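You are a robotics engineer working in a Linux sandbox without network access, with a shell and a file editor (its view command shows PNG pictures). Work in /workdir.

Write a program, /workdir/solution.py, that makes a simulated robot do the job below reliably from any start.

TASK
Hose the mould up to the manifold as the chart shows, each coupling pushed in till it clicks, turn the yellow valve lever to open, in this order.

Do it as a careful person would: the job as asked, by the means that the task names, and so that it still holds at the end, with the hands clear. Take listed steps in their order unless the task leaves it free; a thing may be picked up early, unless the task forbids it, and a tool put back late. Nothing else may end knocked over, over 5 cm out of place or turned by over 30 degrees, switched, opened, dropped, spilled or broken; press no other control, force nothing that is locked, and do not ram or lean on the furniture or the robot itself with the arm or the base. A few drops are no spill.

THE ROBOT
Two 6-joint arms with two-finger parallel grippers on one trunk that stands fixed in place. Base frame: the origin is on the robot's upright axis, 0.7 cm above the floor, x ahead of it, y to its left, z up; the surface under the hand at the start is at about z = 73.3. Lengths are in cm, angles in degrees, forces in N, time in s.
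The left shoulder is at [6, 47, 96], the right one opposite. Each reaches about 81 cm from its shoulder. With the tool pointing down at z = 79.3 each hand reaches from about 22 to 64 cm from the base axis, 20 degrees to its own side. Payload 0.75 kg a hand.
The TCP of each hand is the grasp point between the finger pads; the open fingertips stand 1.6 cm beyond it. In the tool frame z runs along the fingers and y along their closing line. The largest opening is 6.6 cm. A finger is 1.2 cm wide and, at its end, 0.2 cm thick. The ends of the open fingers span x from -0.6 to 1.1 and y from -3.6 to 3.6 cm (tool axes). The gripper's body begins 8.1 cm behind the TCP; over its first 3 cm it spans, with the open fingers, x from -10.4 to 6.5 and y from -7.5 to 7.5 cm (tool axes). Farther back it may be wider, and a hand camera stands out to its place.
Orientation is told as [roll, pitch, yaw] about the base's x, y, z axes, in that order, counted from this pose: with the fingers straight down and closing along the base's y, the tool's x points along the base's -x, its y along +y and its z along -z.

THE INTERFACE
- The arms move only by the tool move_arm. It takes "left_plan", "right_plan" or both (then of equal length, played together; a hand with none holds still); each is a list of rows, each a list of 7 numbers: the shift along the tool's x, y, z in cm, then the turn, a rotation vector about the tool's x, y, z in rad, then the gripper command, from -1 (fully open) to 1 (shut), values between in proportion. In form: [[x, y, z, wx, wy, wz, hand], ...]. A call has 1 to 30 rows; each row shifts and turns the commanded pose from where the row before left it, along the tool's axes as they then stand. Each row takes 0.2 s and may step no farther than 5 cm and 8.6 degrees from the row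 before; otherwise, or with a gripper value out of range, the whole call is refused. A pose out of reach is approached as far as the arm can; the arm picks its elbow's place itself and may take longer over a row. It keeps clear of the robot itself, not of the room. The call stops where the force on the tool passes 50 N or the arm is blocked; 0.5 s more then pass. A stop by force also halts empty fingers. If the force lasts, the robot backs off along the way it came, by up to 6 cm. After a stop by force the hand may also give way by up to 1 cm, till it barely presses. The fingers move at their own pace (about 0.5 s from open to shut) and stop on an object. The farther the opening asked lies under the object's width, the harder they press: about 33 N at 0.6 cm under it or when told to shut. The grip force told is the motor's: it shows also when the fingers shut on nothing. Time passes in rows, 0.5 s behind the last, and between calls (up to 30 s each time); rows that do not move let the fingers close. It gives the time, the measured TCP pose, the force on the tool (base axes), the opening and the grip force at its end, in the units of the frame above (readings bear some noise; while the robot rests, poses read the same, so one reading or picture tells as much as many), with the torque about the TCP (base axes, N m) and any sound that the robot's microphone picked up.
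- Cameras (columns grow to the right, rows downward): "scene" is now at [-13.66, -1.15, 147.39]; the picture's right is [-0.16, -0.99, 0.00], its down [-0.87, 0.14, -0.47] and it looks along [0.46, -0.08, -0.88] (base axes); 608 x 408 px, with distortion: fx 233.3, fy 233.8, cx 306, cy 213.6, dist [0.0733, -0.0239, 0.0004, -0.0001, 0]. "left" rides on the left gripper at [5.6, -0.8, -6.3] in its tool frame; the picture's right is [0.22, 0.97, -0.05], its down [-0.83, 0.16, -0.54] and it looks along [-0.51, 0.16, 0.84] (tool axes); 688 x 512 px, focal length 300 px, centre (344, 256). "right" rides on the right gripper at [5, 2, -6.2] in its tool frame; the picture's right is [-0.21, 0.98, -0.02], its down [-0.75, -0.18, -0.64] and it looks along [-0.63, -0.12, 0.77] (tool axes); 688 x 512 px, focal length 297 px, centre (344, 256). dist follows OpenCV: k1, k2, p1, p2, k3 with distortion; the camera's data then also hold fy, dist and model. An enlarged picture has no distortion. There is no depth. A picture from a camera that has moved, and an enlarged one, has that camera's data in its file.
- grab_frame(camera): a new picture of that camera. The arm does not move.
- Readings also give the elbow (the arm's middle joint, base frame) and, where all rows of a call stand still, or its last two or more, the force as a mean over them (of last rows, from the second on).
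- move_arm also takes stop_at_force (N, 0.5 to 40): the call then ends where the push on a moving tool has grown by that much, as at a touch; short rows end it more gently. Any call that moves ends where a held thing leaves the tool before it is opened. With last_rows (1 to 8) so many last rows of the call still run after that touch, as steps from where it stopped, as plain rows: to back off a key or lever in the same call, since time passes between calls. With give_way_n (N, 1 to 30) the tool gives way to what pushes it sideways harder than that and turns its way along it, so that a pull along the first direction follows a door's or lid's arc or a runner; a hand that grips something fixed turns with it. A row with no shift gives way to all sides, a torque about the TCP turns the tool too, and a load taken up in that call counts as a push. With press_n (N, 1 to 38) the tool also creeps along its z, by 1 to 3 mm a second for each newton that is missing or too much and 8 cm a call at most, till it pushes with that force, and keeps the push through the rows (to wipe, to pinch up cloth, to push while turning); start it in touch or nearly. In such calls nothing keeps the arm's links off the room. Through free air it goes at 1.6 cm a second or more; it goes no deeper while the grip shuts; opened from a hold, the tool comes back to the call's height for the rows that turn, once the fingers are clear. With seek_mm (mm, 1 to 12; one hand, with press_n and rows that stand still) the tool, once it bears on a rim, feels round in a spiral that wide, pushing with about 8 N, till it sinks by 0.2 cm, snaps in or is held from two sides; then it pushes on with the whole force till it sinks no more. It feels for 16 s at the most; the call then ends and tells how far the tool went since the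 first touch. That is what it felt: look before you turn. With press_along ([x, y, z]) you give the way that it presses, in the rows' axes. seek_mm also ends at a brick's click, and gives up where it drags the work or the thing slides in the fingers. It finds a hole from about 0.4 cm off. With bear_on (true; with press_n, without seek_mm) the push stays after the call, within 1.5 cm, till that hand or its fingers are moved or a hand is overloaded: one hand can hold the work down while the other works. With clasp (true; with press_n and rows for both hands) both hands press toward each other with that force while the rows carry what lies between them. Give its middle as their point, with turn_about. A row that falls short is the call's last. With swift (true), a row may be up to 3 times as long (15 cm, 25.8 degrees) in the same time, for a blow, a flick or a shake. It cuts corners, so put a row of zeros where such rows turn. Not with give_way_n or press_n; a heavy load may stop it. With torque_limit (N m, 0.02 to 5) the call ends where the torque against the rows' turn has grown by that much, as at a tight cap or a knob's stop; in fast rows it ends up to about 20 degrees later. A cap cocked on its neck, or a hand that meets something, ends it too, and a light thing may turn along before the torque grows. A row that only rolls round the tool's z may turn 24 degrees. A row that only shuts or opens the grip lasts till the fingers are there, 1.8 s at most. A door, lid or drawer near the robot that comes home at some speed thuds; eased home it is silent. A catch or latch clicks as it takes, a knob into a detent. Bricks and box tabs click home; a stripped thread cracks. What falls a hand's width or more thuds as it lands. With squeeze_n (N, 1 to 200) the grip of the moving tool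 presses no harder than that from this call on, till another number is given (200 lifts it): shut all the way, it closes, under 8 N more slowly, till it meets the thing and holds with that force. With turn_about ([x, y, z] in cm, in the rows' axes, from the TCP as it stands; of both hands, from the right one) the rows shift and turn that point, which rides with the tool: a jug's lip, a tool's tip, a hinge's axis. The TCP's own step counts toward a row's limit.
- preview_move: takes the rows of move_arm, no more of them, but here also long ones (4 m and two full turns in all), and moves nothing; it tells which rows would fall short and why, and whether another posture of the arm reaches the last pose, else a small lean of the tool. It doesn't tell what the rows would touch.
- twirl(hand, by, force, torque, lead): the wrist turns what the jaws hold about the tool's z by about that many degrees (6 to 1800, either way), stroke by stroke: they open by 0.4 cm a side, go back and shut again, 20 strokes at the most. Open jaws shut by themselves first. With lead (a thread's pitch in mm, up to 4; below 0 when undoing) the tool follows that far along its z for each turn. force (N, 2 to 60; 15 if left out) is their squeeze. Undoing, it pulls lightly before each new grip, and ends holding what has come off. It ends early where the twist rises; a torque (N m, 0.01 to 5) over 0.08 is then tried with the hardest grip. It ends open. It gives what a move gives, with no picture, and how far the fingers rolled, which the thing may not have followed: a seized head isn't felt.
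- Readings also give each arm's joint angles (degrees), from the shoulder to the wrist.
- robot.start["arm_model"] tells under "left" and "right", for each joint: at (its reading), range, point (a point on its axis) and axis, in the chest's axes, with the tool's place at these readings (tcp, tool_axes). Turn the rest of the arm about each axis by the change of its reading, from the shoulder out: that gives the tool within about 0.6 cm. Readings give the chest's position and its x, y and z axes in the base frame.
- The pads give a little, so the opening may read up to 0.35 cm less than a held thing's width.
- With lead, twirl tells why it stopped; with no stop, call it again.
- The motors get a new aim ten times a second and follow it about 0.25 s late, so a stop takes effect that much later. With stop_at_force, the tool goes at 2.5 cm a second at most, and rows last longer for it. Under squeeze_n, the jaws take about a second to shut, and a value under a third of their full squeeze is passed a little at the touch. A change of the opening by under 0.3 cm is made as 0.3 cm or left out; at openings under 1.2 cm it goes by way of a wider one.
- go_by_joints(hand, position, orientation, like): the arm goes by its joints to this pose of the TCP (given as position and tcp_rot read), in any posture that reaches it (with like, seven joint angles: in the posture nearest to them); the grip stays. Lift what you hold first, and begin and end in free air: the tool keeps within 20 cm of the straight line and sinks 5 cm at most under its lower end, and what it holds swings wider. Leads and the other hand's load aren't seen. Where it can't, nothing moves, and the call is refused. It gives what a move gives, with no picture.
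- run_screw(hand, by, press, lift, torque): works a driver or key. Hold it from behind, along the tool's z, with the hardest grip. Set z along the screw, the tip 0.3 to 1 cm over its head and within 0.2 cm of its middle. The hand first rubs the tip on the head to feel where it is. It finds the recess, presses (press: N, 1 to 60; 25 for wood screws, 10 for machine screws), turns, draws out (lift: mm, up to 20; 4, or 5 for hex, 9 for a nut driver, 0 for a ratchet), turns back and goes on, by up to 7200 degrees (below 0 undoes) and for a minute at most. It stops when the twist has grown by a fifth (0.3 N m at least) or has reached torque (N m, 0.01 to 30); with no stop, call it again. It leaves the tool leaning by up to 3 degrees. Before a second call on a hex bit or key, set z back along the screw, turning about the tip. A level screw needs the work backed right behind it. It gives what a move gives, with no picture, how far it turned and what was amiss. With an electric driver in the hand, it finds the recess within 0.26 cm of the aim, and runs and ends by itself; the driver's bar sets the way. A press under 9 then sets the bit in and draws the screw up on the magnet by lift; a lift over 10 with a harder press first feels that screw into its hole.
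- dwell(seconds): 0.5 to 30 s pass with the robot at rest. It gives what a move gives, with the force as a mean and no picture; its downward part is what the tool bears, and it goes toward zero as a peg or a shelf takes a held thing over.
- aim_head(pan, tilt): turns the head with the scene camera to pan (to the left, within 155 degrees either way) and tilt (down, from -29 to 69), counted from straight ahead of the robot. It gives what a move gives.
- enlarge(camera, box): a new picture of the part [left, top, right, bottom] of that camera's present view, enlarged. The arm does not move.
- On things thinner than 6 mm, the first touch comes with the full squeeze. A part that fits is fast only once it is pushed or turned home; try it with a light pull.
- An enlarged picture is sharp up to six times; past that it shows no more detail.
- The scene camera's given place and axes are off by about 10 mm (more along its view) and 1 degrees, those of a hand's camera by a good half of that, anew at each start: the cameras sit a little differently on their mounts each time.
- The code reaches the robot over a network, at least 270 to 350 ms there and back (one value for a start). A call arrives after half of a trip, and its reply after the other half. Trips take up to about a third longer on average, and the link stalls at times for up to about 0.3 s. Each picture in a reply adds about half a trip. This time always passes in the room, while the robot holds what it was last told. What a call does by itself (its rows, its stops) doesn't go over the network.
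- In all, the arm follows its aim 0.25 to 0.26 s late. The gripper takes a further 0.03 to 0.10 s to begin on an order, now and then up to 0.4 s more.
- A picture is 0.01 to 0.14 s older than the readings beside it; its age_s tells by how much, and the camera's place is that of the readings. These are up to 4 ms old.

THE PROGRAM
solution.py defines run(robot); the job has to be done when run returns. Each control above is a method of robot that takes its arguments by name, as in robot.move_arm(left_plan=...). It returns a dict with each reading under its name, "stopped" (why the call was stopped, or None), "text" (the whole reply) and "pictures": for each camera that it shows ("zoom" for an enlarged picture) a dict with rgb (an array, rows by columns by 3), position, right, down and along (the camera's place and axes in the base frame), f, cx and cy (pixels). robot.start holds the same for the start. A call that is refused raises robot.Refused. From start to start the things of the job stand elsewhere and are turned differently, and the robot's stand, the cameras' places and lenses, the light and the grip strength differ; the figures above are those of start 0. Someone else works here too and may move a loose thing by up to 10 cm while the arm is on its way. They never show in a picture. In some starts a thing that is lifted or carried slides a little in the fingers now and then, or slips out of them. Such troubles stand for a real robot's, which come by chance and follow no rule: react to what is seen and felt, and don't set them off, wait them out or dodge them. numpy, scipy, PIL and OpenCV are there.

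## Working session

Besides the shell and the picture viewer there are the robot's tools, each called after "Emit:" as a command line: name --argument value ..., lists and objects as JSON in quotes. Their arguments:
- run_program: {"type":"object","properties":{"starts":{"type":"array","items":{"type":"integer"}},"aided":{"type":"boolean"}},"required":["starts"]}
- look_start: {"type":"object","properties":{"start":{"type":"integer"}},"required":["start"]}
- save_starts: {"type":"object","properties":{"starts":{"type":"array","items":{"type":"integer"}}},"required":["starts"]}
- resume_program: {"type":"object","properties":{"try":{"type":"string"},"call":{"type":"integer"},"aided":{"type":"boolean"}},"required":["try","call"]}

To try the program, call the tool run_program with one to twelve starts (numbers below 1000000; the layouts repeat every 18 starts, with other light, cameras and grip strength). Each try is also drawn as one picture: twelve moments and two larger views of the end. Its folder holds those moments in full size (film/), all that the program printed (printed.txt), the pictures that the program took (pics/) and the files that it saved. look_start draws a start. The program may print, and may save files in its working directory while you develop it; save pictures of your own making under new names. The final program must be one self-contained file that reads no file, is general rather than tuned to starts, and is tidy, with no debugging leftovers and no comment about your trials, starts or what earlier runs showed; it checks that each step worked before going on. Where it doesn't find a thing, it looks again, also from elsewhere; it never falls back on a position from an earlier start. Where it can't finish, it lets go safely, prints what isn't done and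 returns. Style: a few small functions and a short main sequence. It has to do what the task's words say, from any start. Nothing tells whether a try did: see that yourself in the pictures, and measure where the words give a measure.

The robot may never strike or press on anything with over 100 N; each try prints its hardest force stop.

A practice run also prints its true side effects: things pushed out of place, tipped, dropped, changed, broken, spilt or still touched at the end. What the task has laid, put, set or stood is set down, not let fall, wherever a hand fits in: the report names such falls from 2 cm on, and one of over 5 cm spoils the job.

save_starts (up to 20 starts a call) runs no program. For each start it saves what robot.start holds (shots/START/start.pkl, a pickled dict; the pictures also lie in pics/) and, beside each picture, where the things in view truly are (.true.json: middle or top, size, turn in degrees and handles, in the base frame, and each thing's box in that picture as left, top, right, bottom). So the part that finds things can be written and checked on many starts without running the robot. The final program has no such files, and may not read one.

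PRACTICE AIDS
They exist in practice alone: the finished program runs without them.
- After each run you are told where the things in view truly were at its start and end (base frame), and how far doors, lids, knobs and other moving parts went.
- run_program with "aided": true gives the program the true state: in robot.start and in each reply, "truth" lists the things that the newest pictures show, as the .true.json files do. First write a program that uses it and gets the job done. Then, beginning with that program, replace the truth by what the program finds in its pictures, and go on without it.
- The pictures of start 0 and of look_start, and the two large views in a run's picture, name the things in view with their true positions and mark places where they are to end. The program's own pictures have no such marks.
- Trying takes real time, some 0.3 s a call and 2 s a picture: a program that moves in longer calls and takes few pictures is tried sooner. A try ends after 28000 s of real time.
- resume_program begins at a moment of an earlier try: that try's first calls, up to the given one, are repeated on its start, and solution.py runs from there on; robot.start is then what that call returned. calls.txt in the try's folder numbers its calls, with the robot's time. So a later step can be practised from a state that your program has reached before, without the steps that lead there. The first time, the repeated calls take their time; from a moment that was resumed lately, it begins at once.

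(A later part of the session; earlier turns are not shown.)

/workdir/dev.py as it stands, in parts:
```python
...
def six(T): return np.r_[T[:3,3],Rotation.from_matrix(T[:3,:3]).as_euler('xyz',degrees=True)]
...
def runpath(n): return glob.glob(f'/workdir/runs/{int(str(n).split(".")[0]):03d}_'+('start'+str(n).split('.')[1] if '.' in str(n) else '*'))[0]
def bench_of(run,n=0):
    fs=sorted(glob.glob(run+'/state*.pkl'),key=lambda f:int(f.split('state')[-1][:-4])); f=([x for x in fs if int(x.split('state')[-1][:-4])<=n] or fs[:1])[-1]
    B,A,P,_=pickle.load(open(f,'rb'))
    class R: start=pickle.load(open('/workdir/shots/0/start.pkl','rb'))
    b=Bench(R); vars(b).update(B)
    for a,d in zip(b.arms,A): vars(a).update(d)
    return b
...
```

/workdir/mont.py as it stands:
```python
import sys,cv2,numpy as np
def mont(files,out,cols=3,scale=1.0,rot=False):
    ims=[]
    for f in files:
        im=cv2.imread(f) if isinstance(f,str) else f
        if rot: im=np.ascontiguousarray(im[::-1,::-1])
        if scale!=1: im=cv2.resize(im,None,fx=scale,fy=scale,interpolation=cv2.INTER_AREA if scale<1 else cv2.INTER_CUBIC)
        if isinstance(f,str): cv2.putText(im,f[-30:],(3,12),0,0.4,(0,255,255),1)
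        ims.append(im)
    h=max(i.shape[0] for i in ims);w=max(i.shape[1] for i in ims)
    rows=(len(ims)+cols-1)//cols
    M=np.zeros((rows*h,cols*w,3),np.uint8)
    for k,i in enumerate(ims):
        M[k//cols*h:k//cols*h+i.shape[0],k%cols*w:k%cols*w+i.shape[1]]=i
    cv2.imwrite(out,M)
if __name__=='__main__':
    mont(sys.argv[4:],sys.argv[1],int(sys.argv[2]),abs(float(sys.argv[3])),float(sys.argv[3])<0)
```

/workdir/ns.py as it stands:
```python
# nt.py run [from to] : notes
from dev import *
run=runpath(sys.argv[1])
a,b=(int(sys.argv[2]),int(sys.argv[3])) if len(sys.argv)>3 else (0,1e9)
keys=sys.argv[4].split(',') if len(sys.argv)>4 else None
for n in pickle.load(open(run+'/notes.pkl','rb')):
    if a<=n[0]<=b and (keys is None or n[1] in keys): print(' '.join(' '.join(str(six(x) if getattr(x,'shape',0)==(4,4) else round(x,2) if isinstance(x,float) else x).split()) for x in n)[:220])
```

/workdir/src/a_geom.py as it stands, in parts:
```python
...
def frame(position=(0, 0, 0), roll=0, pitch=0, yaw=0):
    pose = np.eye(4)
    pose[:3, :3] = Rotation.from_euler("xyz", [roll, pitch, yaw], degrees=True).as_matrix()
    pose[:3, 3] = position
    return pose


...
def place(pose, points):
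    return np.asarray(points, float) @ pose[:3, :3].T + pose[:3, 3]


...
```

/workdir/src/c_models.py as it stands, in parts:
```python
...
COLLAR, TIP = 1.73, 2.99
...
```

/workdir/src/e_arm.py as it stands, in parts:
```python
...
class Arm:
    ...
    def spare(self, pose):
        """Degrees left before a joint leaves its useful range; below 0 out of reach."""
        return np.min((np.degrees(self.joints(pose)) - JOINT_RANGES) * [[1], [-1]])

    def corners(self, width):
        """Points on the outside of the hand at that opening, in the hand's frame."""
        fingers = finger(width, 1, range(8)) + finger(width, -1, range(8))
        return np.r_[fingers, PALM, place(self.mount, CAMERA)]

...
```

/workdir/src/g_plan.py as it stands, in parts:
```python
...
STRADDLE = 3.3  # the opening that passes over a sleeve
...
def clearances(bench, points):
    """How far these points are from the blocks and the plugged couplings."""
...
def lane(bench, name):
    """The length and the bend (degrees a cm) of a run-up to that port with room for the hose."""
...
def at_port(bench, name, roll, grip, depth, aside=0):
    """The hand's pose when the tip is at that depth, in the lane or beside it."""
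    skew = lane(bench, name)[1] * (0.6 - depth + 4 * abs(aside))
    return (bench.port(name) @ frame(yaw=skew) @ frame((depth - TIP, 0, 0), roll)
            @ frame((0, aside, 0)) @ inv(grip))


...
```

```bash
cd /workdir && python su.py 053.104 053.75 053.85 2>&1 | cut -c1-220 | head -90; cat dev.py devwrap.py m1.py | head -120
```

```text
053_start104 @47 shift black l t10 | @67 3 r1.0 t16 F24 | @101 shift black l t22 | @122 2 r1.0 t16 F20 | @155 RET l1.0 t16 F24 | @189 shift red r t22 | @209 FLO r0.7 t16 F20 | @244 1 r1.0 t16 dn5 [-0.3 -0.6 -0.1] F24 | @
053_start75 @47 shift black l t4 | @67 3 r1.0 t16 F24 | @101 shift black l t22 | @121 2 r1.0 t16 F20 | @154 RET l1.0 t16 F20 | @187 shift red r t4 | @207 shift blue r t28 | @227 FLO l1.0 t16 F20 | @260 shift red r t4 | @
053_start85 @43 shift black l t28 | @65 3 r1.0 t16 F24 | @102 2 r1.0 t16 F32 | @138 RET r0.8 t16 runs9/4 F16 | @185 FLO r0.4 t4 F16 | @221 TUG blue r t10 op0.42 | @235 TUG blue l t28 op0.0 | @249 TUG blue l t28 op0.61 | 
import glob,json,pickle,sys,os
for f in sorted(glob.glob('/workdir/src/[a-y]_*.py')): exec(compile(open(f).read(),f,'exec'))
from mont import mont
np.set_printoptions(precision=2,suppress=True,linewidth=200)
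def loadpic(f):
    d=json.load(open(f[:-4]+'.json')); d['rgb']=cv2.imread(f)[...,::-1]; return d
def load(f): return View(loadpic(f))
def six(T): return np.r_[T[:3,3],Rotation.from_matrix(T[:3,:3]).as_euler('xyz',degrees=True)]
def draw(v,items,s=1,crop=None):
    im=np.clip(v.rgb[...,::-1],0,255).astype(np.uint8); im=cv2.resize(im,None,fx=s,fy=s,interpolation=cv2.INTER_CUBIC); allp=[]
    for T,o,h in items:
        if callable(o): o=o(place(inv(T),v.pose[:3,3]))
        P=(v.project(place(T,o.points))+.5)*s-.5; allp.append(P)
        if h is None or len(h)!=len(P): h=np.ones(len(P),bool)
        for p,k in zip(P,h):
            if abs(p).max()<1e4: cv2.circle(im,tuple(int(x) for x in np.round(p*8)),8,(0,255,0) if k else (255,0,255),-1,cv2.LINE_AA,3)
    if crop:
        c=np.concatenate(allp).mean(0); im=cv2.getRectSubPix(im,crop,tuple(float(x) for x in np.clip(c.round(),0,np.array(im.shape[1::-1])-1)))
    return im
def logpics(run):
    L=[l for l in pickle.load(open(run+'/log.pkl','rb')) if l[1]=='pic']
    F=[f for f in sorted(glob.glob(run+'/pics/*.png')) if '/000_' not in f]
    assert len(L)==len(F)
    return [(f,l[0],l[3]) for f,l in zip(F,L)]
def read(l,h): return frame(l[h+'_position'],*l[h+'_tcp_rot'])
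def note(*a):
    if VERB: print(*[six(x) if getattr(x,'shape',0)==(4,4) else x for x in a])
VERB=False
def truths(c): return []
def runpath(n): return glob.glob(f'/workdir/runs/{int(str(n).split(".")[0]):03d}_'+('start'+str(n).split('.')[1] if '.' in str(n) else '*'))[0]
def bench_of(run,n=0):
    fs=sorted(glob.glob(run+'/state*.pkl'),key=lambda f:int(f.split('state')[-1][:-4])); f=([x for x in fs if int(x.split('state')[-1][:-4])<=n] or fs[:1])[-1]
    B,A,P,_=pickle.load(open(f,'rb'))
    class R: start=pickle.load(open('/workdir/shots/0/start.pkl','rb'))
    b=Bench(R); vars(b).update(B)
    for a,d in zip(b.arms,A): vars(a).update(d)
    return b
def views(run):
    """{call number: (camera, file, log entry)}"""
    L=[l for l in pickle.load(open(run+'/log.pkl','rb')) if l[1]=='pic']
    F=sorted((f for f in glob.glob(run+'/pics/*.png')),key=lambda f:int(os.path.basename(f).split('_')[0]))[-len(L):]
    return {l[3]['n']:(l[0],f,l[3]) for f,l in zip(F,L)}
def view_at(run,n,V=None):
    cam,f,r=(V or views(run))[n]; b=bench_of(run,n); v=load(f); a=None
    if cam=='scene': v.pose=b.head@b.head_fix
    else: a=b.arms[cam=='right']; a.reply=r; v.pose=a.pose()@a.mount; [v.hide(place(a.pose(),finger(a['opening'],s,(0,5)))) for s in(-1,1) if a['opening']>2 or s*a.mount[1,3]>a['opening']/2]
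    return v,b,a,r


import pickle as _pk
class _Spy:
    def __init__(s,r): s._r=r; s.start=r.start; s.Refused=r.Refused; s.log=[]; s.last=r.start; s.n=0; s.truth=r.start.get('truth')
    def __getattr__(s,name):
        f=getattr(s._r,name)
        def g(**k):
            r=f(**k); s.n+=1
            slim=lambda d:{a:b for a,b in d.items() if a not in('pictures','arm_model')}
            if 'time' in r: s.last=r
            if r.get('pictures'): s.truth=r.get('truth'); s.log.append((k['camera'],'pic',k,{**slim(s.last),'truth':s.truth,'n':s.n}))
            else: s.log.append((name,'call',k,{**slim(r),'n':s.n}))
            return r
        return g
_run=run
def run(robot):
    global SPY
    SPY=_Spy(robot); np.set_printoptions(precision=2,suppress=True,linewidth=200)
    try: _run(SPY)
    finally:
        _pk.dump(SPY.log,open('log.pkl','wb')); _pk.dump(_notes,open('notes.pkl','wb'))
        open('notes.txt','w').write('\n'.join(' '.join(' '.join(str(six(x) if getattr(x,'shape',0)==(4,4) else round(x,2) if isinstance(x,float) else x).split()) for x in n) for n in _notes)+'\n')
_notes=[]
def six(T): return np.r_[T[:3,3],Rotation.from_matrix(T[:3,:3]).as_euler('xyz',degrees=True)]
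def note(*a): _notes.append((SPY.n,*a))
def truths(colour): return [(t['centre'],t['yaw']+90,t.get('tilt')) for t in SPY.truth or [] if t['name']==colour+' coupling']
def snapshot(b):
    keep=lambda o:{k:v for k,v in vars(o).items() if k not in('robot','reply','arms')}
    _pk.dump((keep(b),[keep(a) for a in b.arms],{k:{**{x:y for x,y in p.items() if x!='rgb'},'shape':np.shape(p['rgb'])} for k,p in SPY.start['pictures'].items()},SPY.n),open(f'state{SPY.n}.pkl','wb')); note('SNAP')
def restored(robot):
    if '_STATE' not in globals(): return None
    import base64
    B,A,P,SPY.n=_pk.loads(base64.b64decode(_STATE)); robot.start={**robot.start,'pictures':{k:{**p,'rgb':np.zeros(p['shape'],np.uint8)} for k,p in P.items()}}
    b=Bench(robot); vars(b).update(B)
    for a,d in zip(b.arms,A): vars(a).update(d)
    return b


def run(robot):
    bench = restored(robot)
    try:
        if bench is None:
            bench = Bench(robot); survey(bench)
        hose_up(bench)
        snapshot(bench)
        open_valve(bench)
    except Failed as why: print(why)
    bench.look((48,-5,75),70)
```

Emit:
run_program --starts '[108,109,110,111,112,113,114,115,116,117,118,119]'

```text
start 108: the program ran to its end; ended at 813 s after 423 calls; force stops 0; side effects: none; picture: runs/054_start108/film.png
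truly, at the start (base frame, cm): black hose middle [27.0, 6.3, 73.8]; black coupling middle [27.6, 19.1, 74.2], turned -31.0 degrees; black coupling middle [40.2, 8.1, 74.2], turned -58.0 degrees; red hose middle [38.8, -11.0, 73.8]; red coupling middle [49.1, -1.0, 74.2], turned -100.0 degrees; red coupling middle [51.2, -21.7, 74.2], turned -90.0 degrees; blue hose middle [31.9, -35.4, 73.8]; blue coupling middle [41.2, -28.0, 74.2], turned -95.0 degrees; blue coupling middle [43.7, -43.7, 74.2], turned -100.0 degrees; yellow valve lever middle [54.1, 10.2, 83.3], turned to 0.0 degrees (shut 0.0, open 90.0); steel mould middle [63.0, -14.8, 78.6], turned -66.0 degrees
truly, at the end (base frame, cm): black hose middle [45.7, -22.7, 77.0]; black coupling middle [53.7, -15.8, 78.8], turned -67.0 degrees; black coupling middle [56.1, -20.9, 78.9], turned -66.0 degrees; red hose middle [48.7, -8.6, 79.3]; red coupling middle [49.6, 11.6, 78.9], turned -82.0 degrees; red coupling middle [58.4, -26.0, 78.9], turned -67.0 degrees; blue hose middle [40.8, -4.7, 77.4]; blue coupling middle [51.5, -10.7, 78.8], turned 114.0 degrees; blue coupling middle [50.2, 5.3, 78.8], turned 95.0 degrees; yellow valve lever middle [59.0, 6.1, 83.3], turned to 90.0 degrees (shut 0.0, open 90.0)
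truly, parts that move: yellow valve lever turns from 0 (shut) to 90 (open) degrees: 0 at the start, 0 to 90 on the way, 90 at the end

start 109: the program ran to its end; ended at 764 s after 412 calls; force stops 0; side effects: none; picture: runs/054_start109/film.png
truly, at the start (base frame, cm): black hose middle [37.2, 20.5, 73.8]; black coupling middle [48.2, 25.4, 74.1], turned -89.0 degrees; black coupling middle [47.0, 15.9, 74.1], turned -85.0 degrees; red hose middle [32.4, -0.3, 73.7]; red coupling middle [45.0, 10.5, 74.1], turned -97.0 degrees; red coupling middle [39.9, -17.9, 74.1], turned -126.0 degrees; blue hose middle [35.2, -17.5, 74.0]; blue coupling middle [44.1, -24.5, 74.1], turned -168.0 degrees; blue coupling middle [33.7, -30.6, 74.1], turned -159.0 degrees; yellow valve lever middle [55.3, 10.6, 83.2], turned to 0.0 degrees (shut 0.0, open 90.0)
truly, at the end (base frame, cm): black hose middle [41.7, -14.6, 76.9]; black coupling middle [52.0, -11.8, 78.8], turned -90.0 degrees; black coupling middle [51.9, -17.5, 78.8], turned -89.0 degrees; red hose middle [43.4, -5.6, 78.2]; red coupling middle [50.9, 12.3, 78.8], turned -86.0 degrees; red coupling middle [52.1, -23.0, 78.9], turned -90.0 degrees; blue hose middle [40.9, -0.5, 76.7]; blue coupling middle [51.1, 6.0, 78.8], turned -88.0 degrees; blue coupling middle [51.9, -6.3, 78.8], turned -88.0 degrees; yellow valve lever middle [60.0, 6.3, 83.2], turned to 90.0 degrees (shut 0.0, open 90.0)
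truly, parts that move: yellow valve lever turns from 0 (shut) to 90 (open) degrees: 0 at the start, 0 to 90 on the way, 90 at the end

start 110: the program ran to its end; ended at 609 s after 337 calls; force stops 0; side effects: none; picture: runs/054_start110/film.png
truly, at the start (base frame, cm): black hose middle [36.5, 12.3, 75.1]; black coupling middle [43.1, 22.6, 75.4], turned -58.0 degrees; black coupling middle [48.3, 11.4, 75.4], turned -67.0 degrees; red hose middle [25.0, -6.8, 75.0]; red coupling middle [39.4, 5.2, 75.4], turned -80.0 degrees; red coupling middle [31.5, -22.8, 75.4], turned -115.0 degrees; blue hose middle [32.5, -47.1, 75.1]; blue coupling middle [35.8, -35.1, 75.4], turned -52.0 degrees; blue coupling middle [45.3, -45.1, 75.4], turned -48.0 degrees; yellow valve lever middle [53.0, 0.2, 84.5], turned to 0.0 degrees (shut 0.0, open 90.0)
truly, at the end (base frame, cm): black hose middle [40.2, -23.1, 78.3]; black coupling middle [50.7, -21.9, 80.1], turned -100.0 degrees; black coupling middle [49.9, -27.4, 80.1], turned -99.0 degrees; red hose middle [40.7, -14.8, 79.4]; red coupling middle [48.8, 2.3, 80.1], turned -93.0 degrees; red coupling middle [49.0, -32.9, 80.1], turned -99.0 degrees; blue hose middle [39.6, -10.3, 77.8]; blue coupling middle [48.4, -4.0, 80.1], turned -93.0 degrees; blue coupling middle [51.6, -16.3, 80.1], turned -99.0 degrees; yellow valve lever middle [57.2, -4.5, 84.5], turned to 90.0 degrees (shut 0.0, open 90.0); red tape gun middle [45.2, 74.7, 77.4], turned 2.0 degrees
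truly, parts that move: yellow valve lever turns from 0 (shut) to 90 (open) degrees: 0 at the start, 0 to 90 on the way, 90 at the end

start 111: the program ran to its end; ended at 1153 s after 599 calls; force stops 0; side effects: none; picture: runs/054_start111/film.png
truly, at the start (base frame, cm): black hose middle [28.5, 33.6, 73.7]; black coupling middle [36.4, 26.2, 74.1], turned -157.0 degrees; black coupling middle [31.8, 23.6, 74.1], turned -137.0 degrees; red hose middle [25.4, -1.6, 73.7]; red coupling middle [33.9, 7.5, 74.1], turned -98.0 degrees; red coupling middle [38.6, -4.8, 74.1], turned -53.0 degrees; blue hose middle [26.8, -23.5, 73.7]; blue coupling middle [35.9, -23.3, 74.1], turned -131.0 degrees; blue coupling middle [37.9, -28.5, 74.1], turned -87.0 degrees; yellow valve lever middle [51.6, 15.5, 83.2], turned to 0.0 degrees (shut 0.0, open 90.0); steel mould middle [57.0, -9.2, 78.5], turned -79.0 degrees
truly, at the end (base frame, cm): black hose middle [38.4, -13.4, 76.9]; black coupling middle [47.8, -8.2, 78.8], turned -80.0 degrees; black coupling middle [48.9, -13.8, 78.8], turned -78.0 degrees; red hose middle [42.0, -0.9, 78.5]; red coupling middle [47.5, 17.8, 78.8], turned -94.0 degrees; red coupling middle [50.0, -19.2, 78.8], turned -79.0 degrees; blue hose middle [36.4, 4.1, 77.1]; blue coupling middle [46.8, 11.5, 78.8], turned -96.0 degrees; blue coupling middle [46.7, -2.7, 78.7], turned -79.0 degrees; yellow valve lever middle [55.6, 10.5, 83.2], turned to 90.0 degrees (shut 0.0, open 90.0)
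truly, parts that move: yellow valve lever turns from 0 (shut) to 90 (open) degrees: 0 at the start, 0 to 90 on the way, 90 at the end

start 112: the program ran to its end; ended at 743 s after 396 calls; force stops 0; side effects: none; picture: runs/054_start112/film.png
truly, at the start (base frame, cm): black hose middle [31.3, 11.1, 74.6]; black coupling middle [42.6, 17.0, 74.9], turned -88.0 degrees; black coupling middle [40.1, 2.1, 74.9], turned -109.0 degrees; red hose middle [30.7, -18.4, 74.5]; red coupling middle [41.3, -5.1, 74.9], turned -72.0 degrees; red coupling middle [42.2, -25.7, 74.9], turned -67.0 degrees; blue hose middle [27.8, -25.3, 74.8]; blue coupling middle [40.3, -20.1, 74.9], turned -98.0 degrees; blue coupling middle [36.0, -35.5, 74.9], turned -108.0 degrees; yellow valve lever middle [52.6, 3.2, 84.0], turned to 0.0 degrees (shut 0.0, open 90.0); steel mould middle [56.8, -22.1, 79.3], turned -77.0 degrees
truly, at the end (base frame, cm): black hose middle [38.4, -26.5, 77.7]; black coupling middle [47.6, -21.4, 79.6], turned -78.0 degrees; black coupling middle [48.9, -26.9, 79.6], turned -76.0 degrees; red hose middle [42.2, -14.6, 80.0]; red coupling middle [48.1, 4.7, 79.6], turned -83.0 degrees; red coupling middle [50.2, -32.3, 79.6], turned -77.0 degrees; blue hose middle [37.4, -10.9, 79.3]; blue coupling middle [46.3, -15.9, 79.6], turned 104.0 degrees; blue coupling middle [48.7, -1.6, 79.6], turned -85.0 degrees; yellow valve lever middle [57.4, -0.9, 84.0], turned to 90.0 degrees (shut 0.0, open 90.0); red tape gun middle [35.1, 76.1, 76.9], turned 9.0 degrees
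truly, parts that move: yellow valve lever turns from 0 (shut) to 90 (open) degrees: 0 at the start, 0 to 90 on the way, 90 at the end
Port RETURN: the coupling has slid in the fingers.

start 113: the program ran to its end; ended at 624 s after 343 calls; force stops 0; side effects: none; picture: runs/054_start113/film.png
truly, at the start (base frame, cm): black hose middle [31.5, 29.1, 74.6]; black coupling middle [43.7, 31.3, 74.9], turned -108.0 degrees; black coupling middle [37.5, 18.0, 74.9], turned -125.0 degrees; red hose middle [26.6, -11.0, 74.5]; red coupling middle [34.6, 4.0, 74.9], turned -68.0 degrees; red coupling middle [40.1, -19.9, 74.9], turned -80.0 degrees; blue hose middle [33.4, -27.2, 75.0]; blue coupling middle [43.9, -26.3, 75.0], turned -124.0 degrees; blue coupling middle [43.3, -34.3, 74.9], turned -96.0 degrees; yellow valve lever middle [46.5, 6.8, 84.0], turned to 0.0 degrees (shut 0.0, open 90.0); steel mould middle [62.3, -11.4, 79.3], turned -55.0 degrees
truly, at the end (base frame, cm): black hose middle [46.7, -22.4, 77.6]; black coupling middle [53.4, -14.2, 79.6], turned -56.0 degrees; black coupling middle [56.6, -18.8, 79.6], turned -55.0 degrees; red hose middle [45.0, -9.7, 79.5]; red coupling middle [42.1, 8.6, 79.6], turned -88.0 degrees; red coupling middle [59.8, -23.3, 79.7], turned -57.0 degrees; blue hose middle [37.2, -7.7, 77.3]; blue coupling middle [50.3, -9.6, 79.6], turned 125.0 degrees; blue coupling middle [42.2, 2.3, 79.6], turned -88.0 degrees; yellow valve lever middle [51.0, 2.4, 84.0], turned to 90.0 degrees (shut 0.0, open 90.0); red tape gun middle [33.8, 80.7, 76.9], turned 5.0 degrees
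truly, parts that move: yellow valve lever turns from 0 (shut) to 90 (open) degrees: 0 at the start, 0 to 90 on the way, 90 at the end

start 114: the program ran to its end; ended at 558 s after 293 calls; force stops 0; side effects: none; picture: runs/054_start114/film.png
truly, at the start (base frame, cm): black hose middle [30.0, 19.3, 74.6]; black coupling middle [39.2, 20.2, 74.9], turned -118.0 degrees; black coupling middle [40.9, 14.4, 74.9], turned -94.0 degrees; red hose middle [27.2, -6.5, 74.5]; red coupling middle [38.3, 6.3, 74.9], turned -79.0 degrees; red coupling middle [38.6, -18.6, 74.9], turned -96.0 degrees; blue hose middle [24.6, -28.8, 74.5]; blue coupling middle [36.3, -24.7, 74.9], turned -113.0 degrees; blue coupling middle [32.2, -41.2, 74.9], turned -123.0 degrees; yellow valve lever middle [51.8, 10.0, 84.0], turned to 0.0 degrees (shut 0.0, open 90.0); steel mould middle [62.2, -11.6, 79.3], turned -19.0 degrees
truly, at the end (base frame, cm): black hose middle [56.1, -29.7, 78.1]; black coupling middle [56.7, -19.1, 79.6], turned -20.0 degrees; black coupling middle [62.0, -20.9, 79.6], turned -18.0 degrees; red hose middle [40.2, -5.0, 79.0]; red coupling middle [42.9, -27.2, 75.3], turned 34.0 degrees; red coupling middle [47.4, 11.9, 79.6], turned 92.0 degrees; blue hose middle [42.4, -9.6, 79.3]; blue coupling middle [51.4, -17.2, 79.6], turned 162.0 degrees; blue coupling middle [47.5, 5.5, 79.6], turned -88.0 degrees; yellow valve lever middle [51.8, 10.0, 84.0], turned to 0.0 degrees (shut 0.0, open 90.0)
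truly, parts that move: yellow valve lever turns from 0 (shut) to 90 (open) degrees: 0 at the start, 0 to 0 on the way, 0 at the end
Port 4: the red hose is too short for the way the mould stands.
Port 1: the blue coupling was not gripped.
Stopped: the valve has to stay shut while a port is empty. Not done: port 4, the valve.

start 115: the program ran to its end; ended at 589 s after 338 calls; force stops 0; side effects: none; picture: runs/054_start115/film.png
truly, at the start (base frame, cm): black hose middle [46.7, 13.4, 74.1]; black coupling middle [57.3, 16.5, 74.4], turned -103.0 degrees; black coupling middle [56.6, 7.2, 74.4], turned -97.0 degrees; red hose middle [27.1, -22.9, 74.0]; red coupling middle [32.0, -7.8, 74.4], turned -62.0 degrees; red coupling middle [42.3, -27.3, 74.4], turned -62.0 degrees; blue hose middle [25.0, -36.5, 74.2]; blue coupling middle [27.0, -23.3, 74.5], turned -43.0 degrees; blue coupling middle [39.1, -36.0, 74.4], turned -60.0 degrees; yellow valve lever middle [51.7, 0.0, 83.5], turned to 0.0 degrees (shut 0.0, open 90.0)
truly, at the end (base frame, cm): black hose middle [49.6, -32.6, 77.9]; black coupling middle [59.4, -28.5, 79.1], turned 129.0 degrees; black coupling middle [56.0, -24.0, 79.1], turned 128.0 degrees; red hose middle [50.1, -17.5, 79.7]; red coupling middle [47.4, 1.8, 79.2], turned -87.0 degrees; red coupling middle [62.9, -32.8, 79.2], turned -54.0 degrees; blue hose middle [40.6, -15.3, 77.4]; blue coupling middle [47.5, -4.6, 79.1], turned -88.0 degrees; blue coupling middle [52.4, -19.6, 79.1], turned -53.0 degrees; yellow valve lever middle [56.3, -4.3, 83.5], turned to 90.0 degrees (shut 0.0, open 90.0); red tape gun middle [37.7, 73.6, 76.4], turned 6.0 degrees
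truly, parts that move: yellow valve lever turns from 0 (shut) to 90 (open) degrees: 0 at the start, 0 to 90 on the way, 90 at the end

start 116: the program ran to its end; ended at 2098 s after 1140 calls; force stops 0; side effects: none; picture: runs/054_start116/film.png
truly, at the start (base frame, cm): black hose middle [31.4, 28.9, 73.9]; black coupling middle [41.8, 36.4, 74.2], turned -73.0 degrees; black coupling middle [41.4, 22.6, 74.2], turned -97.0 degrees; red hose middle [28.6, -4.5, 73.8]; red coupling middle [35.8, 9.4, 74.2], turned -75.0 degrees; red coupling middle [41.9, -9.1, 74.2], turned -52.0 degrees; blue hose middle [36.2, -35.0, 73.8]; blue coupling middle [42.6, -24.7, 74.2], turned -74.0 degrees; blue coupling middle [50.0, -39.5, 74.2], turned -84.0 degrees; yellow valve lever middle [52.5, 13.2, 83.3], turned to 0.0 degrees (shut 0.0, open 90.0)
truly, at the end (base frame, cm): black hose middle [47.6, 2.1, 76.9]; black coupling middle [56.6, -3.9, 78.9], turned -142.0 degrees; black coupling middle [52.1, -7.2, 78.8], turned -142.0 degrees; red hose middle [37.8, 4.7, 76.1]; red coupling middle [48.0, 14.6, 78.9], turned -84.0 degrees; red coupling middle [47.8, -10.7, 78.8], turned -142.0 degrees; blue hose middle [37.8, -3.8, 75.4]; blue coupling middle [48.8, 8.2, 78.9], turned -83.0 degrees; blue coupling middle [41.3, -22.0, 74.2], turned -154.0 degrees; yellow valve lever middle [52.5, 13.2, 83.3], turned to 0.0 degrees (shut 0.0, open 90.0)
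truly, parts that move: yellow valve lever turns from 0 (shut) to 90 (open) degrees: 0 at the start, 0 to 0 on the way, 0 at the end
Port 1: no hand can get at it.
Port 3: the coupling did not click in port 3.
Port 3: the coupling did not click in port 3.
Port 3: the coupling did not click in port 3.
Port 3: the black coupling was not gripped.
Port 3: the coupling did not click in port 3.
Port 3: the coupling did not click in port 3.
Port 3: the black coupling was not gripped.
Port 2: the coupling did not click in port 2.
Port 2: the coupling did not click in port 2.
Port 2: the coupling did not click in port 2.
Port 2: the coupling did not click in port 2.
Port 2: the coupling did not click in port 2.
Port 2: the black coupling was not gripped.
Port 2: the coupling did not click in port 2.
Port 4: the coupling did not click in port 4.
Port 4: the coupling did not click in port 4.
Port 4: the coupling did not click in port 4.
Port 3: the coupling did not click in port 3.
Port 3: the coupling did not click in port 3.
Port 3: the coupling did not click in port 3.
Port 3: the coupling did not click in port 3.
Port 3: the coupling did not click in port 3.
Port 3: the coupling did not click in port 3.
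Port 3: the black coupling was not gripped.
Port 3: the coupling did not click in port 3.
Port 2: the black coupling was not gripped.
Port 2: the coupling did not click in port 2.
Port 2: the black coupling was not gripped.
Port 2: the coupling did not click in port 2.
Stopped: it found no way there; nothing moved. Not done: port 1, port 2, port 3, the valve.

start 117: the program ran to its end; ended at 607 s after 340 calls; force stops 0; side effects: none; picture: runs/054_start117/film.png
truly, at the start (base frame, cm): black hose middle [37.7, 15.9, 75.5]; black coupling middle [47.1, 19.7, 75.5], turned -96.0 degrees; black coupling middle [49.0, 12.2, 75.5], turned -88.0 degrees; red hose middle [27.2, 3.4, 75.1]; red coupling middle [43.4, 8.7, 75.5], turned -109.0 degrees; red coupling middle [30.9, -12.4, 75.5], turned -123.0 degrees; blue hose middle [34.0, -24.1, 75.1]; blue coupling middle [48.2, -21.5, 75.5], turned -113.0 degrees; blue coupling middle [35.9, -39.1, 75.5], turned -146.0 degrees; yellow valve lever middle [55.1, 0.8, 84.5], turned to 0.0 degrees (shut 0.0, open 90.0); steel mould middle [64.5, -23.1, 79.9], turned -80.0 degrees
truly, at the end (base frame, cm): black hose middle [45.8, -26.4, 78.1]; black coupling middle [55.3, -21.9, 80.2], turned -80.0 degrees; black coupling middle [56.3, -27.4, 80.2], turned -80.0 degrees; red hose middle [47.3, -15.4, 80.2]; red coupling middle [51.0, 3.2, 80.2], turned -94.0 degrees; red coupling middle [57.3, -32.9, 80.2], turned -80.0 degrees; blue hose middle [42.1, -11.4, 77.9]; blue coupling middle [54.3, -16.4, 80.1], turned 101.0 degrees; blue coupling middle [50.1, -3.2, 80.1], turned -95.0 degrees; yellow valve lever middle [59.0, -4.1, 84.5], turned to 90.0 degrees (shut 0.0, open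 90.0)
truly, parts that move: yellow valve lever turns from 0 (shut) to 90 (open) degrees: 0 at the start, 0 to 90 on the way, 90 at the end

start 118: the program ran to its end; ended at 445 s after 239 calls; force stops 0; side effects: none; picture: runs/054_start118/film.png
truly, at the start (base frame, cm): black hose middle [28.2, 9.7, 74.7]; black coupling middle [36.7, 21.1, 74.8], turned -58.0 degrees; black coupling middle [38.6, 0.5, 74.8], turned -107.0 degrees; red hose middle [33.1, -2.5, 74.4]; red coupling middle [41.9, 12.1, 74.8], turned -82.0 degrees; red coupling middle [44.0, -19.5, 74.8], turned -123.0 degrees; blue hose middle [36.6, -48.9, 74.4]; blue coupling middle [38.2, -35.4, 74.8], turned -37.0 degrees; blue coupling middle [50.0, -47.4, 74.8], turned -54.0 degrees; yellow valve lever middle [51.2, 5.5, 83.9], turned to 0.0 degrees (shut 0.0, open 90.0); steel mould middle [64.2, -17.2, 79.2], turned -40.0 degrees
truly, at the end (base frame, cm): black hose middle [51.9, -31.8, 78.0]; black coupling middle [56.4, -22.1, 79.5], turned -41.0 degrees; black coupling middle [60.7, -25.7, 79.5], turned -40.0 degrees; red hose middle [33.5, -5.5, 75.7]; red coupling middle [46.8, 7.3, 79.5], turned -88.0 degrees; red coupling middle [37.2, -25.5, 74.8], turned -145.0 degrees; blue hose middle [41.0, -12.1, 78.1]; blue coupling middle [47.0, 0.8, 79.5], turned -86.0 degrees; blue coupling middle [52.1, -18.5, 79.5], turned -41.0 degrees; yellow valve lever middle [51.2, 5.5, 83.9], turned to 0.0 degrees (shut 0.0, open 90.0); red tape gun middle [37.2, 79.1, 76.8], turned 6.0 degrees
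truly, parts that move: yellow valve lever turns from 0 (shut) to 90 (open) degrees: 0 at the start, 0 to 0 on the way, 0 at the end
Port 4: the red hose is too short for the way the mould stands.
Stopped: the valve has to stay shut while a port is empty. Not done: port 4, the valve.

start 119: the program ran to its end; ended at 606 s after 325 calls; force stops 0; side effects: none; picture: runs/054_start119/film.png
truly, at the start (base frame, cm): black hose middle [30.3, 22.7, 73.9]; black coupling middle [40.0, 18.4, 74.2], turned -143.0 degrees; black coupling middle [35.8, 12.9, 74.2], turned -126.0 degrees; red hose middle [29.0, 0.2, 73.8]; red coupling middle [40.2, 3.8, 74.2], turned -132.0 degrees; red coupling middle [39.3, -9.5, 74.2], turned -85.0 degrees; blue hose middle [30.2, -21.9, 73.9]; blue coupling middle [40.3, -22.3, 74.2], turned -142.0 degrees; blue coupling middle [36.8, -34.4, 74.2], turned -131.0 degrees; yellow valve lever middle [54.2, 12.1, 83.3], turned to 0.0 degrees (shut 0.0, open 90.0); steel mould middle [59.5, -13.5, 78.6], turned -47.0 degrees
truly, at the end (base frame, cm): black hose middle [45.5, -26.5, 77.4]; black coupling middle [51.1, -17.4, 78.9], turned -47.0 degrees; black coupling middle [55.0, -21.5, 78.9], turned -46.0 degrees; red hose middle [36.8, -1.8, 76.0]; red coupling middle [49.9, 13.9, 78.9], turned -88.0 degrees; red coupling middle [31.0, -24.0, 74.2], turned -178.0 degrees; blue hose middle [39.8, -4.3, 77.3]; blue coupling middle [47.3, -13.4, 78.9], turned 134.0 degrees; blue coupling middle [49.9, 7.5, 78.9], turned 92.0 degrees; yellow valve lever middle [54.2, 12.1, 83.3], turned to 0.0 degrees (shut 0.0, open 90.0)
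truly, parts that move: yellow valve lever turns from 0 (shut) to 90 (open) degrees: 0 at the start, 0 to 0 on the way, 0 at the end
Port 4: the red hose is too short for the way the mould stands.
Stopped: the valve has to stay shut while a port is empty. Not done: port 4, the valve.
```

```bash
cd /workdir && cp solution.py tmp/final_v2.py && rm -rf tmp/src_v54 && cp -r src tmp/src_v54 && for d in runs/*; do s=${d##*start}; s=${s%%[!0-9]*}; l=$((s%18)); case $l in 6|8|10|11|15) echo "$d L$l $(wc -l < $d/calls.txt) $(tail -2 $d/printed.txt 2>/dev/null | tr '\n' ' ' | cut -c1-170)";; esac; done; cat su.py | head -40
```

```text
runs/005_start6 L6 7                         ~^^^^^^^^^^ TypeError: 'NoneType' object is not subscriptable 
runs/005_start8 L8 7                         ~^^^^^^^^^^ TypeError: 'NoneType' object is not subscriptable 
runs/016_start11 L11 553 Port 3: no hand can bring the coupling to a free spot. {'RETURN', '1'} 
runs/016_start6 L6 284 Port 4: no hand can bring the coupling to a free spot. {'3', '2', '1', 'RETURN', 'FLOW'} 
runs/017_start11 L11 59 45 [ -1.17  10.26  -1.88   0.19 -49.28   0.26] [-0.58  0.4   1.2 ] [] 
runs/018_start11 L11 66 [([59.5, -13.5, 78.6], -47.0)] seen [ 0.04 -0.05 -0.    0.02 -0.03  0.15] 0.9527027027027027 
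runs/019_start6 L6 259 25 43.23 [11.5, 24.8, -5.2] 1.67 [array([47.4, 11.9, 79.6,  3. ]), array([  32.9,  -32.2,   80.1, -105. ])] 42.95 30 43.53 [13.2, 29.2, -2.5] 1.67 [array([47.4, 11.9, 79.
runs/020_start11 L11 77 left 40 [15.04 13.87  2.3 ] [-15.39  25.17  -8.9 ] seen [ 0.16  0.06 -0.    0.02 -0.03 -0.8 ] 0.9695945945945946 
runs/022_start11 L11 68 seen [-0.28 -0.12 -0.    0.01  0.01  2.21] 0.12162162162162163 seen [ 0.04 -0.05 -0.    0.02 -0.03  0.11] 0.9493243243243243 
runs/023_start11 L11 61     raise Stopped(f"the {self.side} arm was stopped") <run_path>.Stopped: the left arm was stopped 
runs/024_start11 L11 60 stopped in row 3 (right hand): the arm was blocked (hand on something outside); the commanded pose is now the measured one seen [ 0.1  -0.16 -0.14 -0.09 -0.12  0.1 ] 
runs/025_start11 L11 63 stopped in row 3 (right hand): the arm was blocked (hand on something outside); the commanded pose is now the measured one seen [ 0.11 -0.17 -0.15 -0.1  -0.11  0.09] 
runs/026_start11 L11 66 
runs/027_start11 L11 53 91.1 [-0.37  9.68 -0.22] -12.2 [-0.  1. -2.] [-0.03  0.03  0.05] [39.3, 82.0, 45.7] stopped in row 5 (right hand): the force on the tool passed its limit at 50 N (the rea
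runs/033_start11 L11 62 255.0 [-0.14 11.68  0.12] [46.02  6.85  1.5 ] seen [ 0.14 -0.2  -0.19 -0.13 -0.09  0.03] 
runs/034_start10 L10 416 Port 3: the coupling did not click in port 3. no hose is in port 3, 2, 4 
runs/034_start11 L11 369 Port 4: the right arm was stopped. no hose is in port 4 
runs/035_start11 L11 58 dwell 113.3 [ 0.92 12.87 -1.28] [-6.  -1.  -0.3]  {} off 117.3 [ 0.95 27.18  9.63] [-0.3  0.4  6.5]  {} 
runs/036_start11 L11 55     raise Stopped(f"the {self.side} arm was stopped") <run_path>.Stopped: the right arm was stopped 
runs/037_start11 L11 90 98 l [12.15 13.64  1.67] [1. 0. 2.] 2 0.0 : the held thing left the tool;  42 r [-0.09 11.73  0.3 ] [7. 0. 0.] 7 0.0  
runs/038_start11 L11 87 [ 6.3 11.8  2.9] [ 0 -6  0] 6  [17 62 66] | [ 4.  20.1  7.2] [6 0 4] 7  [35 12 18] seen [ 0.25 -0.02 -0.18 -0.13 -0.11 -0.77] 
runs/039_start11 L11 74     raise Stopped(f"the {self.side} arm was stopped") <run_path>.Stopped: the left arm was stopped 
runs/045_start8 L8 153 no hose is in port 2, 1, 3, RETURN, FLOW, 4 
runs/051_start42 L6 260 The red hose does not reach from port RETURN to port 4. the valve has to stay shut while a port is empty 
runs/051_start44 L8 1152 Port 1: no hand can get at port 1. the valve has to stay shut while a port is empty 
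runs/051_start46 L10 38 the mould or the manifold was not found 
runs/051_start47 L11 279 The red hose does not reach from port RETURN to port 4. the valve has to stay shut while a port is empty 
runs/051_start51 L15 313 Port 2: the black coupling is not where it was seen. the valve has to stay shut while a port is empty 
runs/054_start114 L6 293 Port 1: the blue coupling was not gripped. Stopped: the valve has to stay shut while a port is empty. Not done: port 4, the valve. 
runs/054_start116 L8 1139 Port 2: the coupling did not click in port 2. Stopped: it found no way there; nothing moved. Not done: port 1, port 2, port 3, the valve. 
runs/054_start118 L10 239 Port 4: the red hose is too short for the way the mould stands. Stopped: the valve has to stay shut while a port is empty. Not done: port 4, the valve. 
runs/054_start119 L11 325 Port 4: the red hose is too short for the way the mould stands. Stopped: the valve has to stay shut while a port is empty. Not done: port 4, the valve. 
# su.py run... : the steps of each run; details only where something stands out
from dev import *
np.set_printoptions(precision=1)
for k in sys.argv[1:]:
  for run in sorted(glob.glob(f'/workdir/runs/{int(k.split(".")[0]):03d}_'+('start'+k.split('.')[1] if '.' in k else '*'))):
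    N=pickle.load(open(run+'/notes.pkl','rb')); S=[i for i,n in enumerate(N) if n[1]=='SNAP']; out=[]
    for a,b in zip(S,S[1:]+[len(N)]):
        G={}
        for n in N[a:b]: G.setdefault(n[1],[]).append(n[2:])
        if 'SHIFT' in G: x=G['SHIFT'][0]; s=('TUG' if x[1]=='TUG' else 'shift')+f' {x[0]} {x[2][0]}'; g=x[3]
        elif 'PLAN' in G: x=G['PLAN'][0]; s=f'{x[1][:3]} {x[2][0]}{x[3]:.1f}'; g=x[4]
        elif 'lever' in G: s='lever '+str([round(x[1]) for x in G['lever']]); g=None
        elif 'FAILED' in G or 'push' in G: s='?'; g=None
        else: continue
        s=f'@{N[a][0]} {s}'+(f' t{six(g)[4]:.0f}' if g is not None else '')
        if len(G.get('down',[]))>2: s+=f" dn{len(G['down'])} {G['down'][-1][1][:3]}"
        if 'opening' in G and not 1.6<G['opening'][0][0]<1.72: s+=f" op{G['opening'][0][0]}"
        if 'sight' in G and min(x[2] for x in G['sight'])<32: s+=f" h{min(x[2] for x in G['sight'])}"
        if len(G.get('run',[]))>5: R=[x for x in G['run'] if x[0]>0]; s+=f" runs{len(G['run'])}/{len(R)}"
        if 'push' in G: s+=f" F{G['push'][-1][0]}"
        if 'LOST' in G: s+=' LOST'+G['LOST'][0][0]
        if 'STOP' in G: s+=' STOP'*len(G['STOP'])
        if 'FAILED' in G: s+=' FAIL '+G['FAILED'][0][0][-24:]
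        out.append(' '.join(s.split()))
    print(run[14:],' | '.join(out))
```

View /workdir/runs/054_start116/film.png

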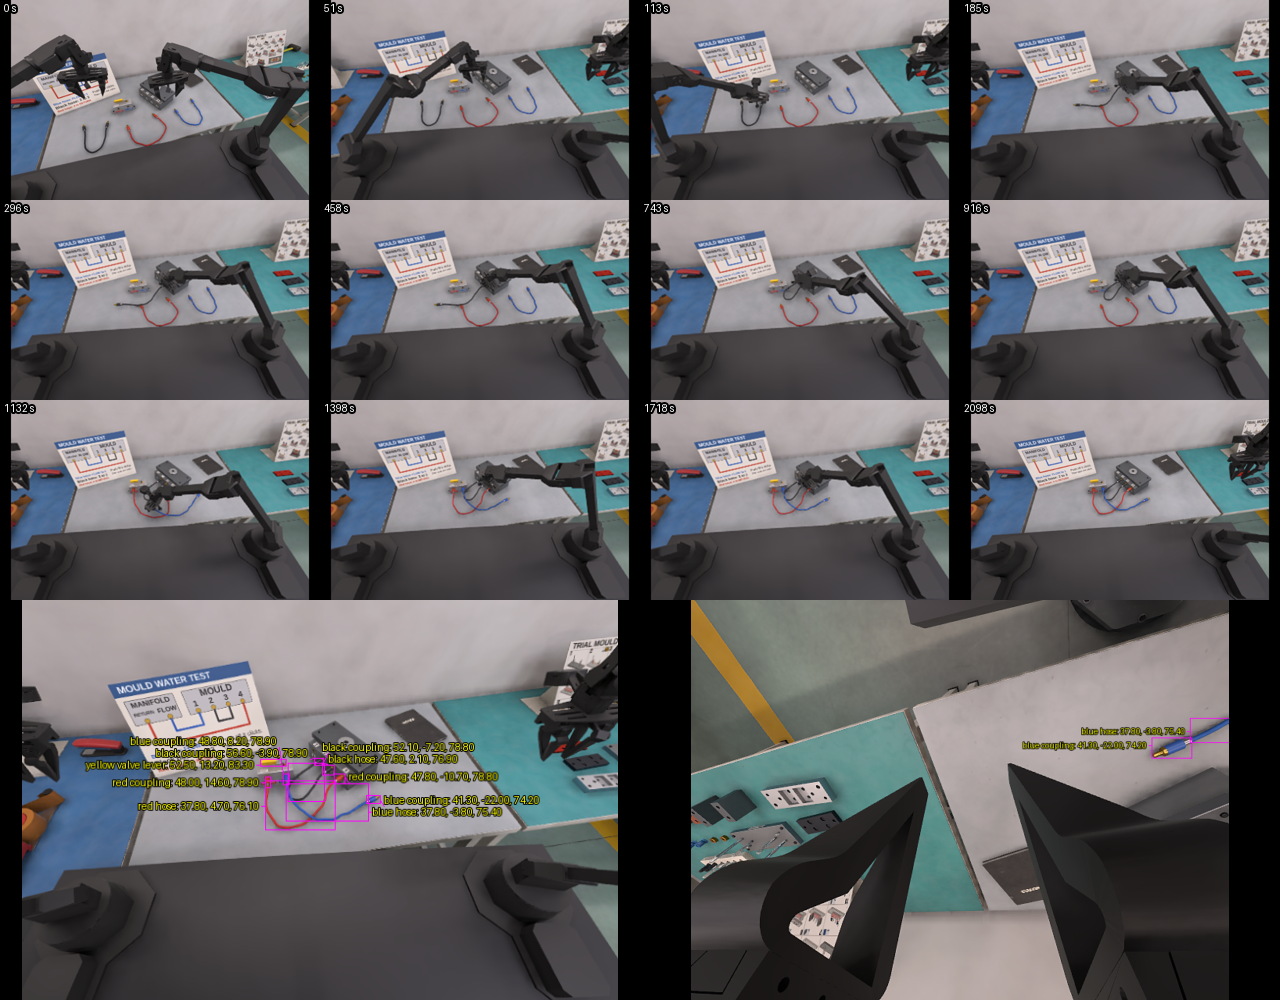

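```bash
cd /workdir && grep -l press_n *.py; grep -l press_n runs/*/calls.txt; grep -h press_n runs/*/calls.txt | cut -c1-260 | head -20; python su.py 051.44 | cut -c1-1500; python ns.py 051.44 60 110 push,nudge | cut -c1-160 | head -40
```

```text
e6.py
m4.py
m5.py
051_start44 @50 shift black l t22 | @72 3 r0.3 t28 F72 STOP FAIL did not click in port 3 | @119 ? F72 FAIL did not click in port 3 | @152 ? dn5 [-1.1 0.1 0.2] op3.2 FAIL coupling was not gripped | @175 ? dn5 [-1.1 0.2 0.1] op3.2 FAIL coupling was not gripped | @198 ? dn5 [-1.1 0.1 0.2] op3.23 FAIL coupling was not gripped | @221 ? dn5 [-1.4 0.2 0.2] op3.2 FAIL coupling was not gripped | @244 ? dn5 [-1.2 0.1 0. ] op3.23 FAIL coupling was not gripped | @267 shift black l t22 | @289 2 r0.6 t22 runs6/1 F72 FAIL did not click in port 2 | @348 ? F72 FAIL did not click in port 2 | @381 ? F72 FAIL did not click in port 2 | @414 ? F72 FAIL did not click in port 2 | @447 ? op1.72 F72 FAIL did not click in port 2 | @480 ? F72 FAIL did not click in port 2 | @513 ? F72 FAIL did not click in port 2 | @546 RET l1.0 t16 F24 | @580 shift blue r t16 | @601 FLO l0.8 t10 F16 | @634 ? FAIL o hand can get at port 1 | @636 ? FAIL o hand can get at port 1 | @638 ? FAIL o hand can get at port 1 | @640 ? FAIL o hand can get at port 1 | @642 ? FAIL o hand can get at port 1 | @644 ? FAIL o hand can get at port 1 | @646 ? FAIL o hand can get at port 1 | @648 ? FAIL o hand can get at port 1 | @650 4 r1.0 t16 F72 FAIL did not click in port 4 | @703 ? F16 | @722 ? dn5 [-0.9 0.1 0.1] op3.17 FAIL coupling was not gripped | @745 ? dn5 [-1. 0.2 0.1] op3.2 FAIL coupling was not gripped | @768 ? dn5 [-1. 0.1 0.2] op3.2 FAIL coupling was not gripped | @791 ? dn5 [-1.4 0.3 0. ] op3.17 FAIL coupling was not gripped 
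96 nudge 0.56 -0.05 -0.02
97 push 8 [ 0.85 0.01 -0.03 29.12 -0.92 1.51] [5.3, 18.3, -8.7]
98 push 12 [ 0.95 0.01 0. 29.05 -1.11 1.82] [2.7, 22.2, -9.3]
99 push 16 [ 0.96 0.01 0.01 28.77 -1.35 2.23] [1.1, 22.5, -10.3]
100 push 20 [ 0.97 0.01 0. 28.77 -1.35 2.24] [-1.6, 17.7, -9.1]
101 push 24 [ 0.99 0. 0.01 28.74 -1.45 2.34] [0.6, 21.8, -9.8]
102 push 28 [ 1. 0.01 0.03 28.37 -1.97 2.96] [-0.7, 18.2, -11.9]
103 push 32 [ 1.01 0.02 0.06 29.56 -2.7 3.22] [7.8, 32.4, -12.0]
104 push 36 [ 1. -0.05 0.17 27.46 -2.36 3.53] [-6.4, 7.4, -16.1]
105 push 40 [ 1.05 0.03 0.22 29.68 -3.67 3.77] [7.8, 32.9, -11.2]
106 push 44 [ 1.01 -0.02 0.24 27.01 -3.69 4.18] [-6.2, 7.4, -15.3]
107 push 48 [ 1.06 0.03 0.29 29.1 -5.07 4.09] [10.8, 35.5, -13.0]
108 push 52 [ 1.03 -0.01 0.33 26.92 -4.8 4.56] [-4.0, 8.2, -15.7]
109 push 56 [ 1.1 0.08 0.38 28.44 -6.24 5.39] [13.7, 38.4, -14.5]
110 push 60 [ 1.05 0.05 0.4 25.94 -5.8 5.78] [-2.5, 9.2, -15.3]
```

```bash
cd /workdir && cat > t43.py <<'EOF'
from dev import *
b=bench_of(runpath('051.44'),0)
print({k:six(v) for k,v in b.blocks.items()}, b.arms[0].links)
for name in '1234':
    print(name,lane(b,name))
    ends=[at_port(b,name,0,frame(),d) for d in (-lane(b,name)[0],TIP-COLLAR)]
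    for arm in b.arms:
        for tilt in (-2,4,10,16,22,28,34,40):
            grip=frame((-0.4,0,-0.85),pitch=tilt)
            R=[]
            for roll in range(-60,61,6):
                P=[e@frame(roll=roll)@inv(grip) for e in ends]
                sp=min(arm.spare(p) for p in P); rm=min(clearances(b,place(p,arm.corners(STRADDLE))).min() for p in P)
                R.append((min(sp/25,2.5*(rm-.2)),roll,sp,rm))
            m=max(R)
            if m[0]>-0.1: print('  ',arm.side,tilt,'roll %d spare %.0f room %.1f'%m[1:],[r[1] for r in R if r[0]>0])
EOF
python t43.py
```

```text
{'manifold': array([49.17, 11.45, 79.11,  0.  ,  0.  ,  6.41]), 'mould': array([ 54.86,  -6.84,  79.15,   0.  ,   0.  , -54.55])} [30.59 30.   19.98]
1 (1.4, 0)
   left -2 roll 0 spare -1 room 0.3 []
   left 4 roll 18 spare -1 room 0.2 []
   left 10 roll 18 spare -1 room 0.6 []
   left 16 roll 12 spare -1 room 0.9 []
   left 22 roll 6 spare -1 room 0.9 []
   left 28 roll 0 spare -2 room 0.3 []
   right -2 roll 0 spare -1 room 0.3 []
   right 4 roll 18 spare -1 room 0.2 []
   right 10 roll 18 spare -1 room 0.6 []
   right 16 roll 54 spare 3 room 0.7 [48, 54]
   right 22 roll 0 spare -1 room 1.1 []
   right 28 roll 0 spare -2 room 1.1 []
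2 (3, 0)
   left -2 roll 0 spare -1 room 0.3 []
   left 4 roll 18 spare -1 room 0.2 []
   left 10 roll 18 spare -1 room 0.6 []
   left 16 roll 12 spare -1 room 0.9 []
   left 22 roll 6 spare -1 room 1.1 []
   left 28 roll 0 spare -1 room 1.1 []
   left 34 roll 24 spare -1 room 1.0 []
   left 40 roll 18 spare 5 room 1.0 [-6, 0, 6, 12, 18, 24, 30, 36, 42, 48]
   right -2 roll 0 spare -1 room 0.3 []
   right 4 roll 18 spare -1 room 0.2 []
   right 10 roll 30 spare 8 room 0.3 [24, 30]
   right 16 roll 42 spare 12 room 0.7 [30, 36, 42, 48]
   right 22 roll 42 spare 9 room 1.1 [30, 36, 42, 48]
   right 28 roll 42 spare 5 room 1.1 [36, 42, 48]
   right 34 roll 48 spare 2 room 1.0 [48]
3 (3, 0)
   left -2 roll 0 spare -1 room 0.3 []
   left 4 roll 18 spare -1 room 0.2 []
   left 10 roll 18 spare -1 room 0.6 []
   left 16 roll 12 spare -1 room 0.9 []
   left 22 roll 6 spare -1 room 1.1 []
   left 28 roll 0 spare -1 room 1.1 []
   left 34 roll 12 spare 1 room 1.0 [0, 6, 12, 18]
   left 40 roll 12 spare 6 room 1.0 [-6, 0, 6, 12, 18, 24, 30, 36, 42]
   right -2 roll 0 spare -1 room 0.3 []
   right 4 roll 12 spare 11 room 0.4 [6, 12, 18]
   right 10 roll 24 spare 18 room 0.5 [6, 12, 18, 24, 30]
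   right 16 roll 36 spare 20 room 0.8 [12, 18, 24, 30, 36, 42]
   right 22 roll 36 spare 16 room 1.1 [12, 18, 24, 30, 36, 42]
   right 28 roll 36 spare 14 room 1.1 [18, 24, 30, 36, 42]
   right 34 roll 36 spare 11 room 1.0 [18, 24, 30, 36, 42]
   right 40 roll 36 spare 7 room 1.0 [24, 30, 36, 42]
4 (3, 0)
   left -2 roll 0 spare -1 room 0.3 []
   left 4 roll 18 spare -1 room 0.4 []
   left 10 roll 18 spare -1 room 0.7 []
   left 16 roll 12 spare -1 room 1.0 []
   left 22 roll 6 spare -1 room 1.1 []
   left 28 roll 0 spare -1 room 1.1 []
   left 34 roll 0 spare 1 room 1.0 [-12, -6, 0, 6, 12]
   left 40 roll 0 spare 6 room 1.0 [-36, -30, -24, -18, -12, -6, 0, 6, 12, 18, 24, 30, 36]
   right -2 roll 0 spare 16 room 0.3 [0]
   right 4 roll 6 spare 20 room 0.4 [-6, 0, 6, 12, 18, 24, 30, 36]
   right 10 roll 18 spare 25 room 0.7 [-6, 0, 6, 12, 18, 24, 30, 36]
   right 16 roll 24 spare 26 room 0.9 [-6, 0, 6, 12, 18, 24, 30, 36]
   right 22 roll 24 spare 23 room 1.1 [-6, 0, 6, 12, 18, 24, 30, 36]
   right 28 roll 24 spare 21 room 1.1 [0, 6, 12, 18, 24, 30, 36]
   right 34 roll 24 spare 18 room 1.0 [0, 6, 12, 18, 24, 30, 36]
   right 40 roll 24 spare 14 room 1.0 [6, 12, 18, 24, 30, 36]
```

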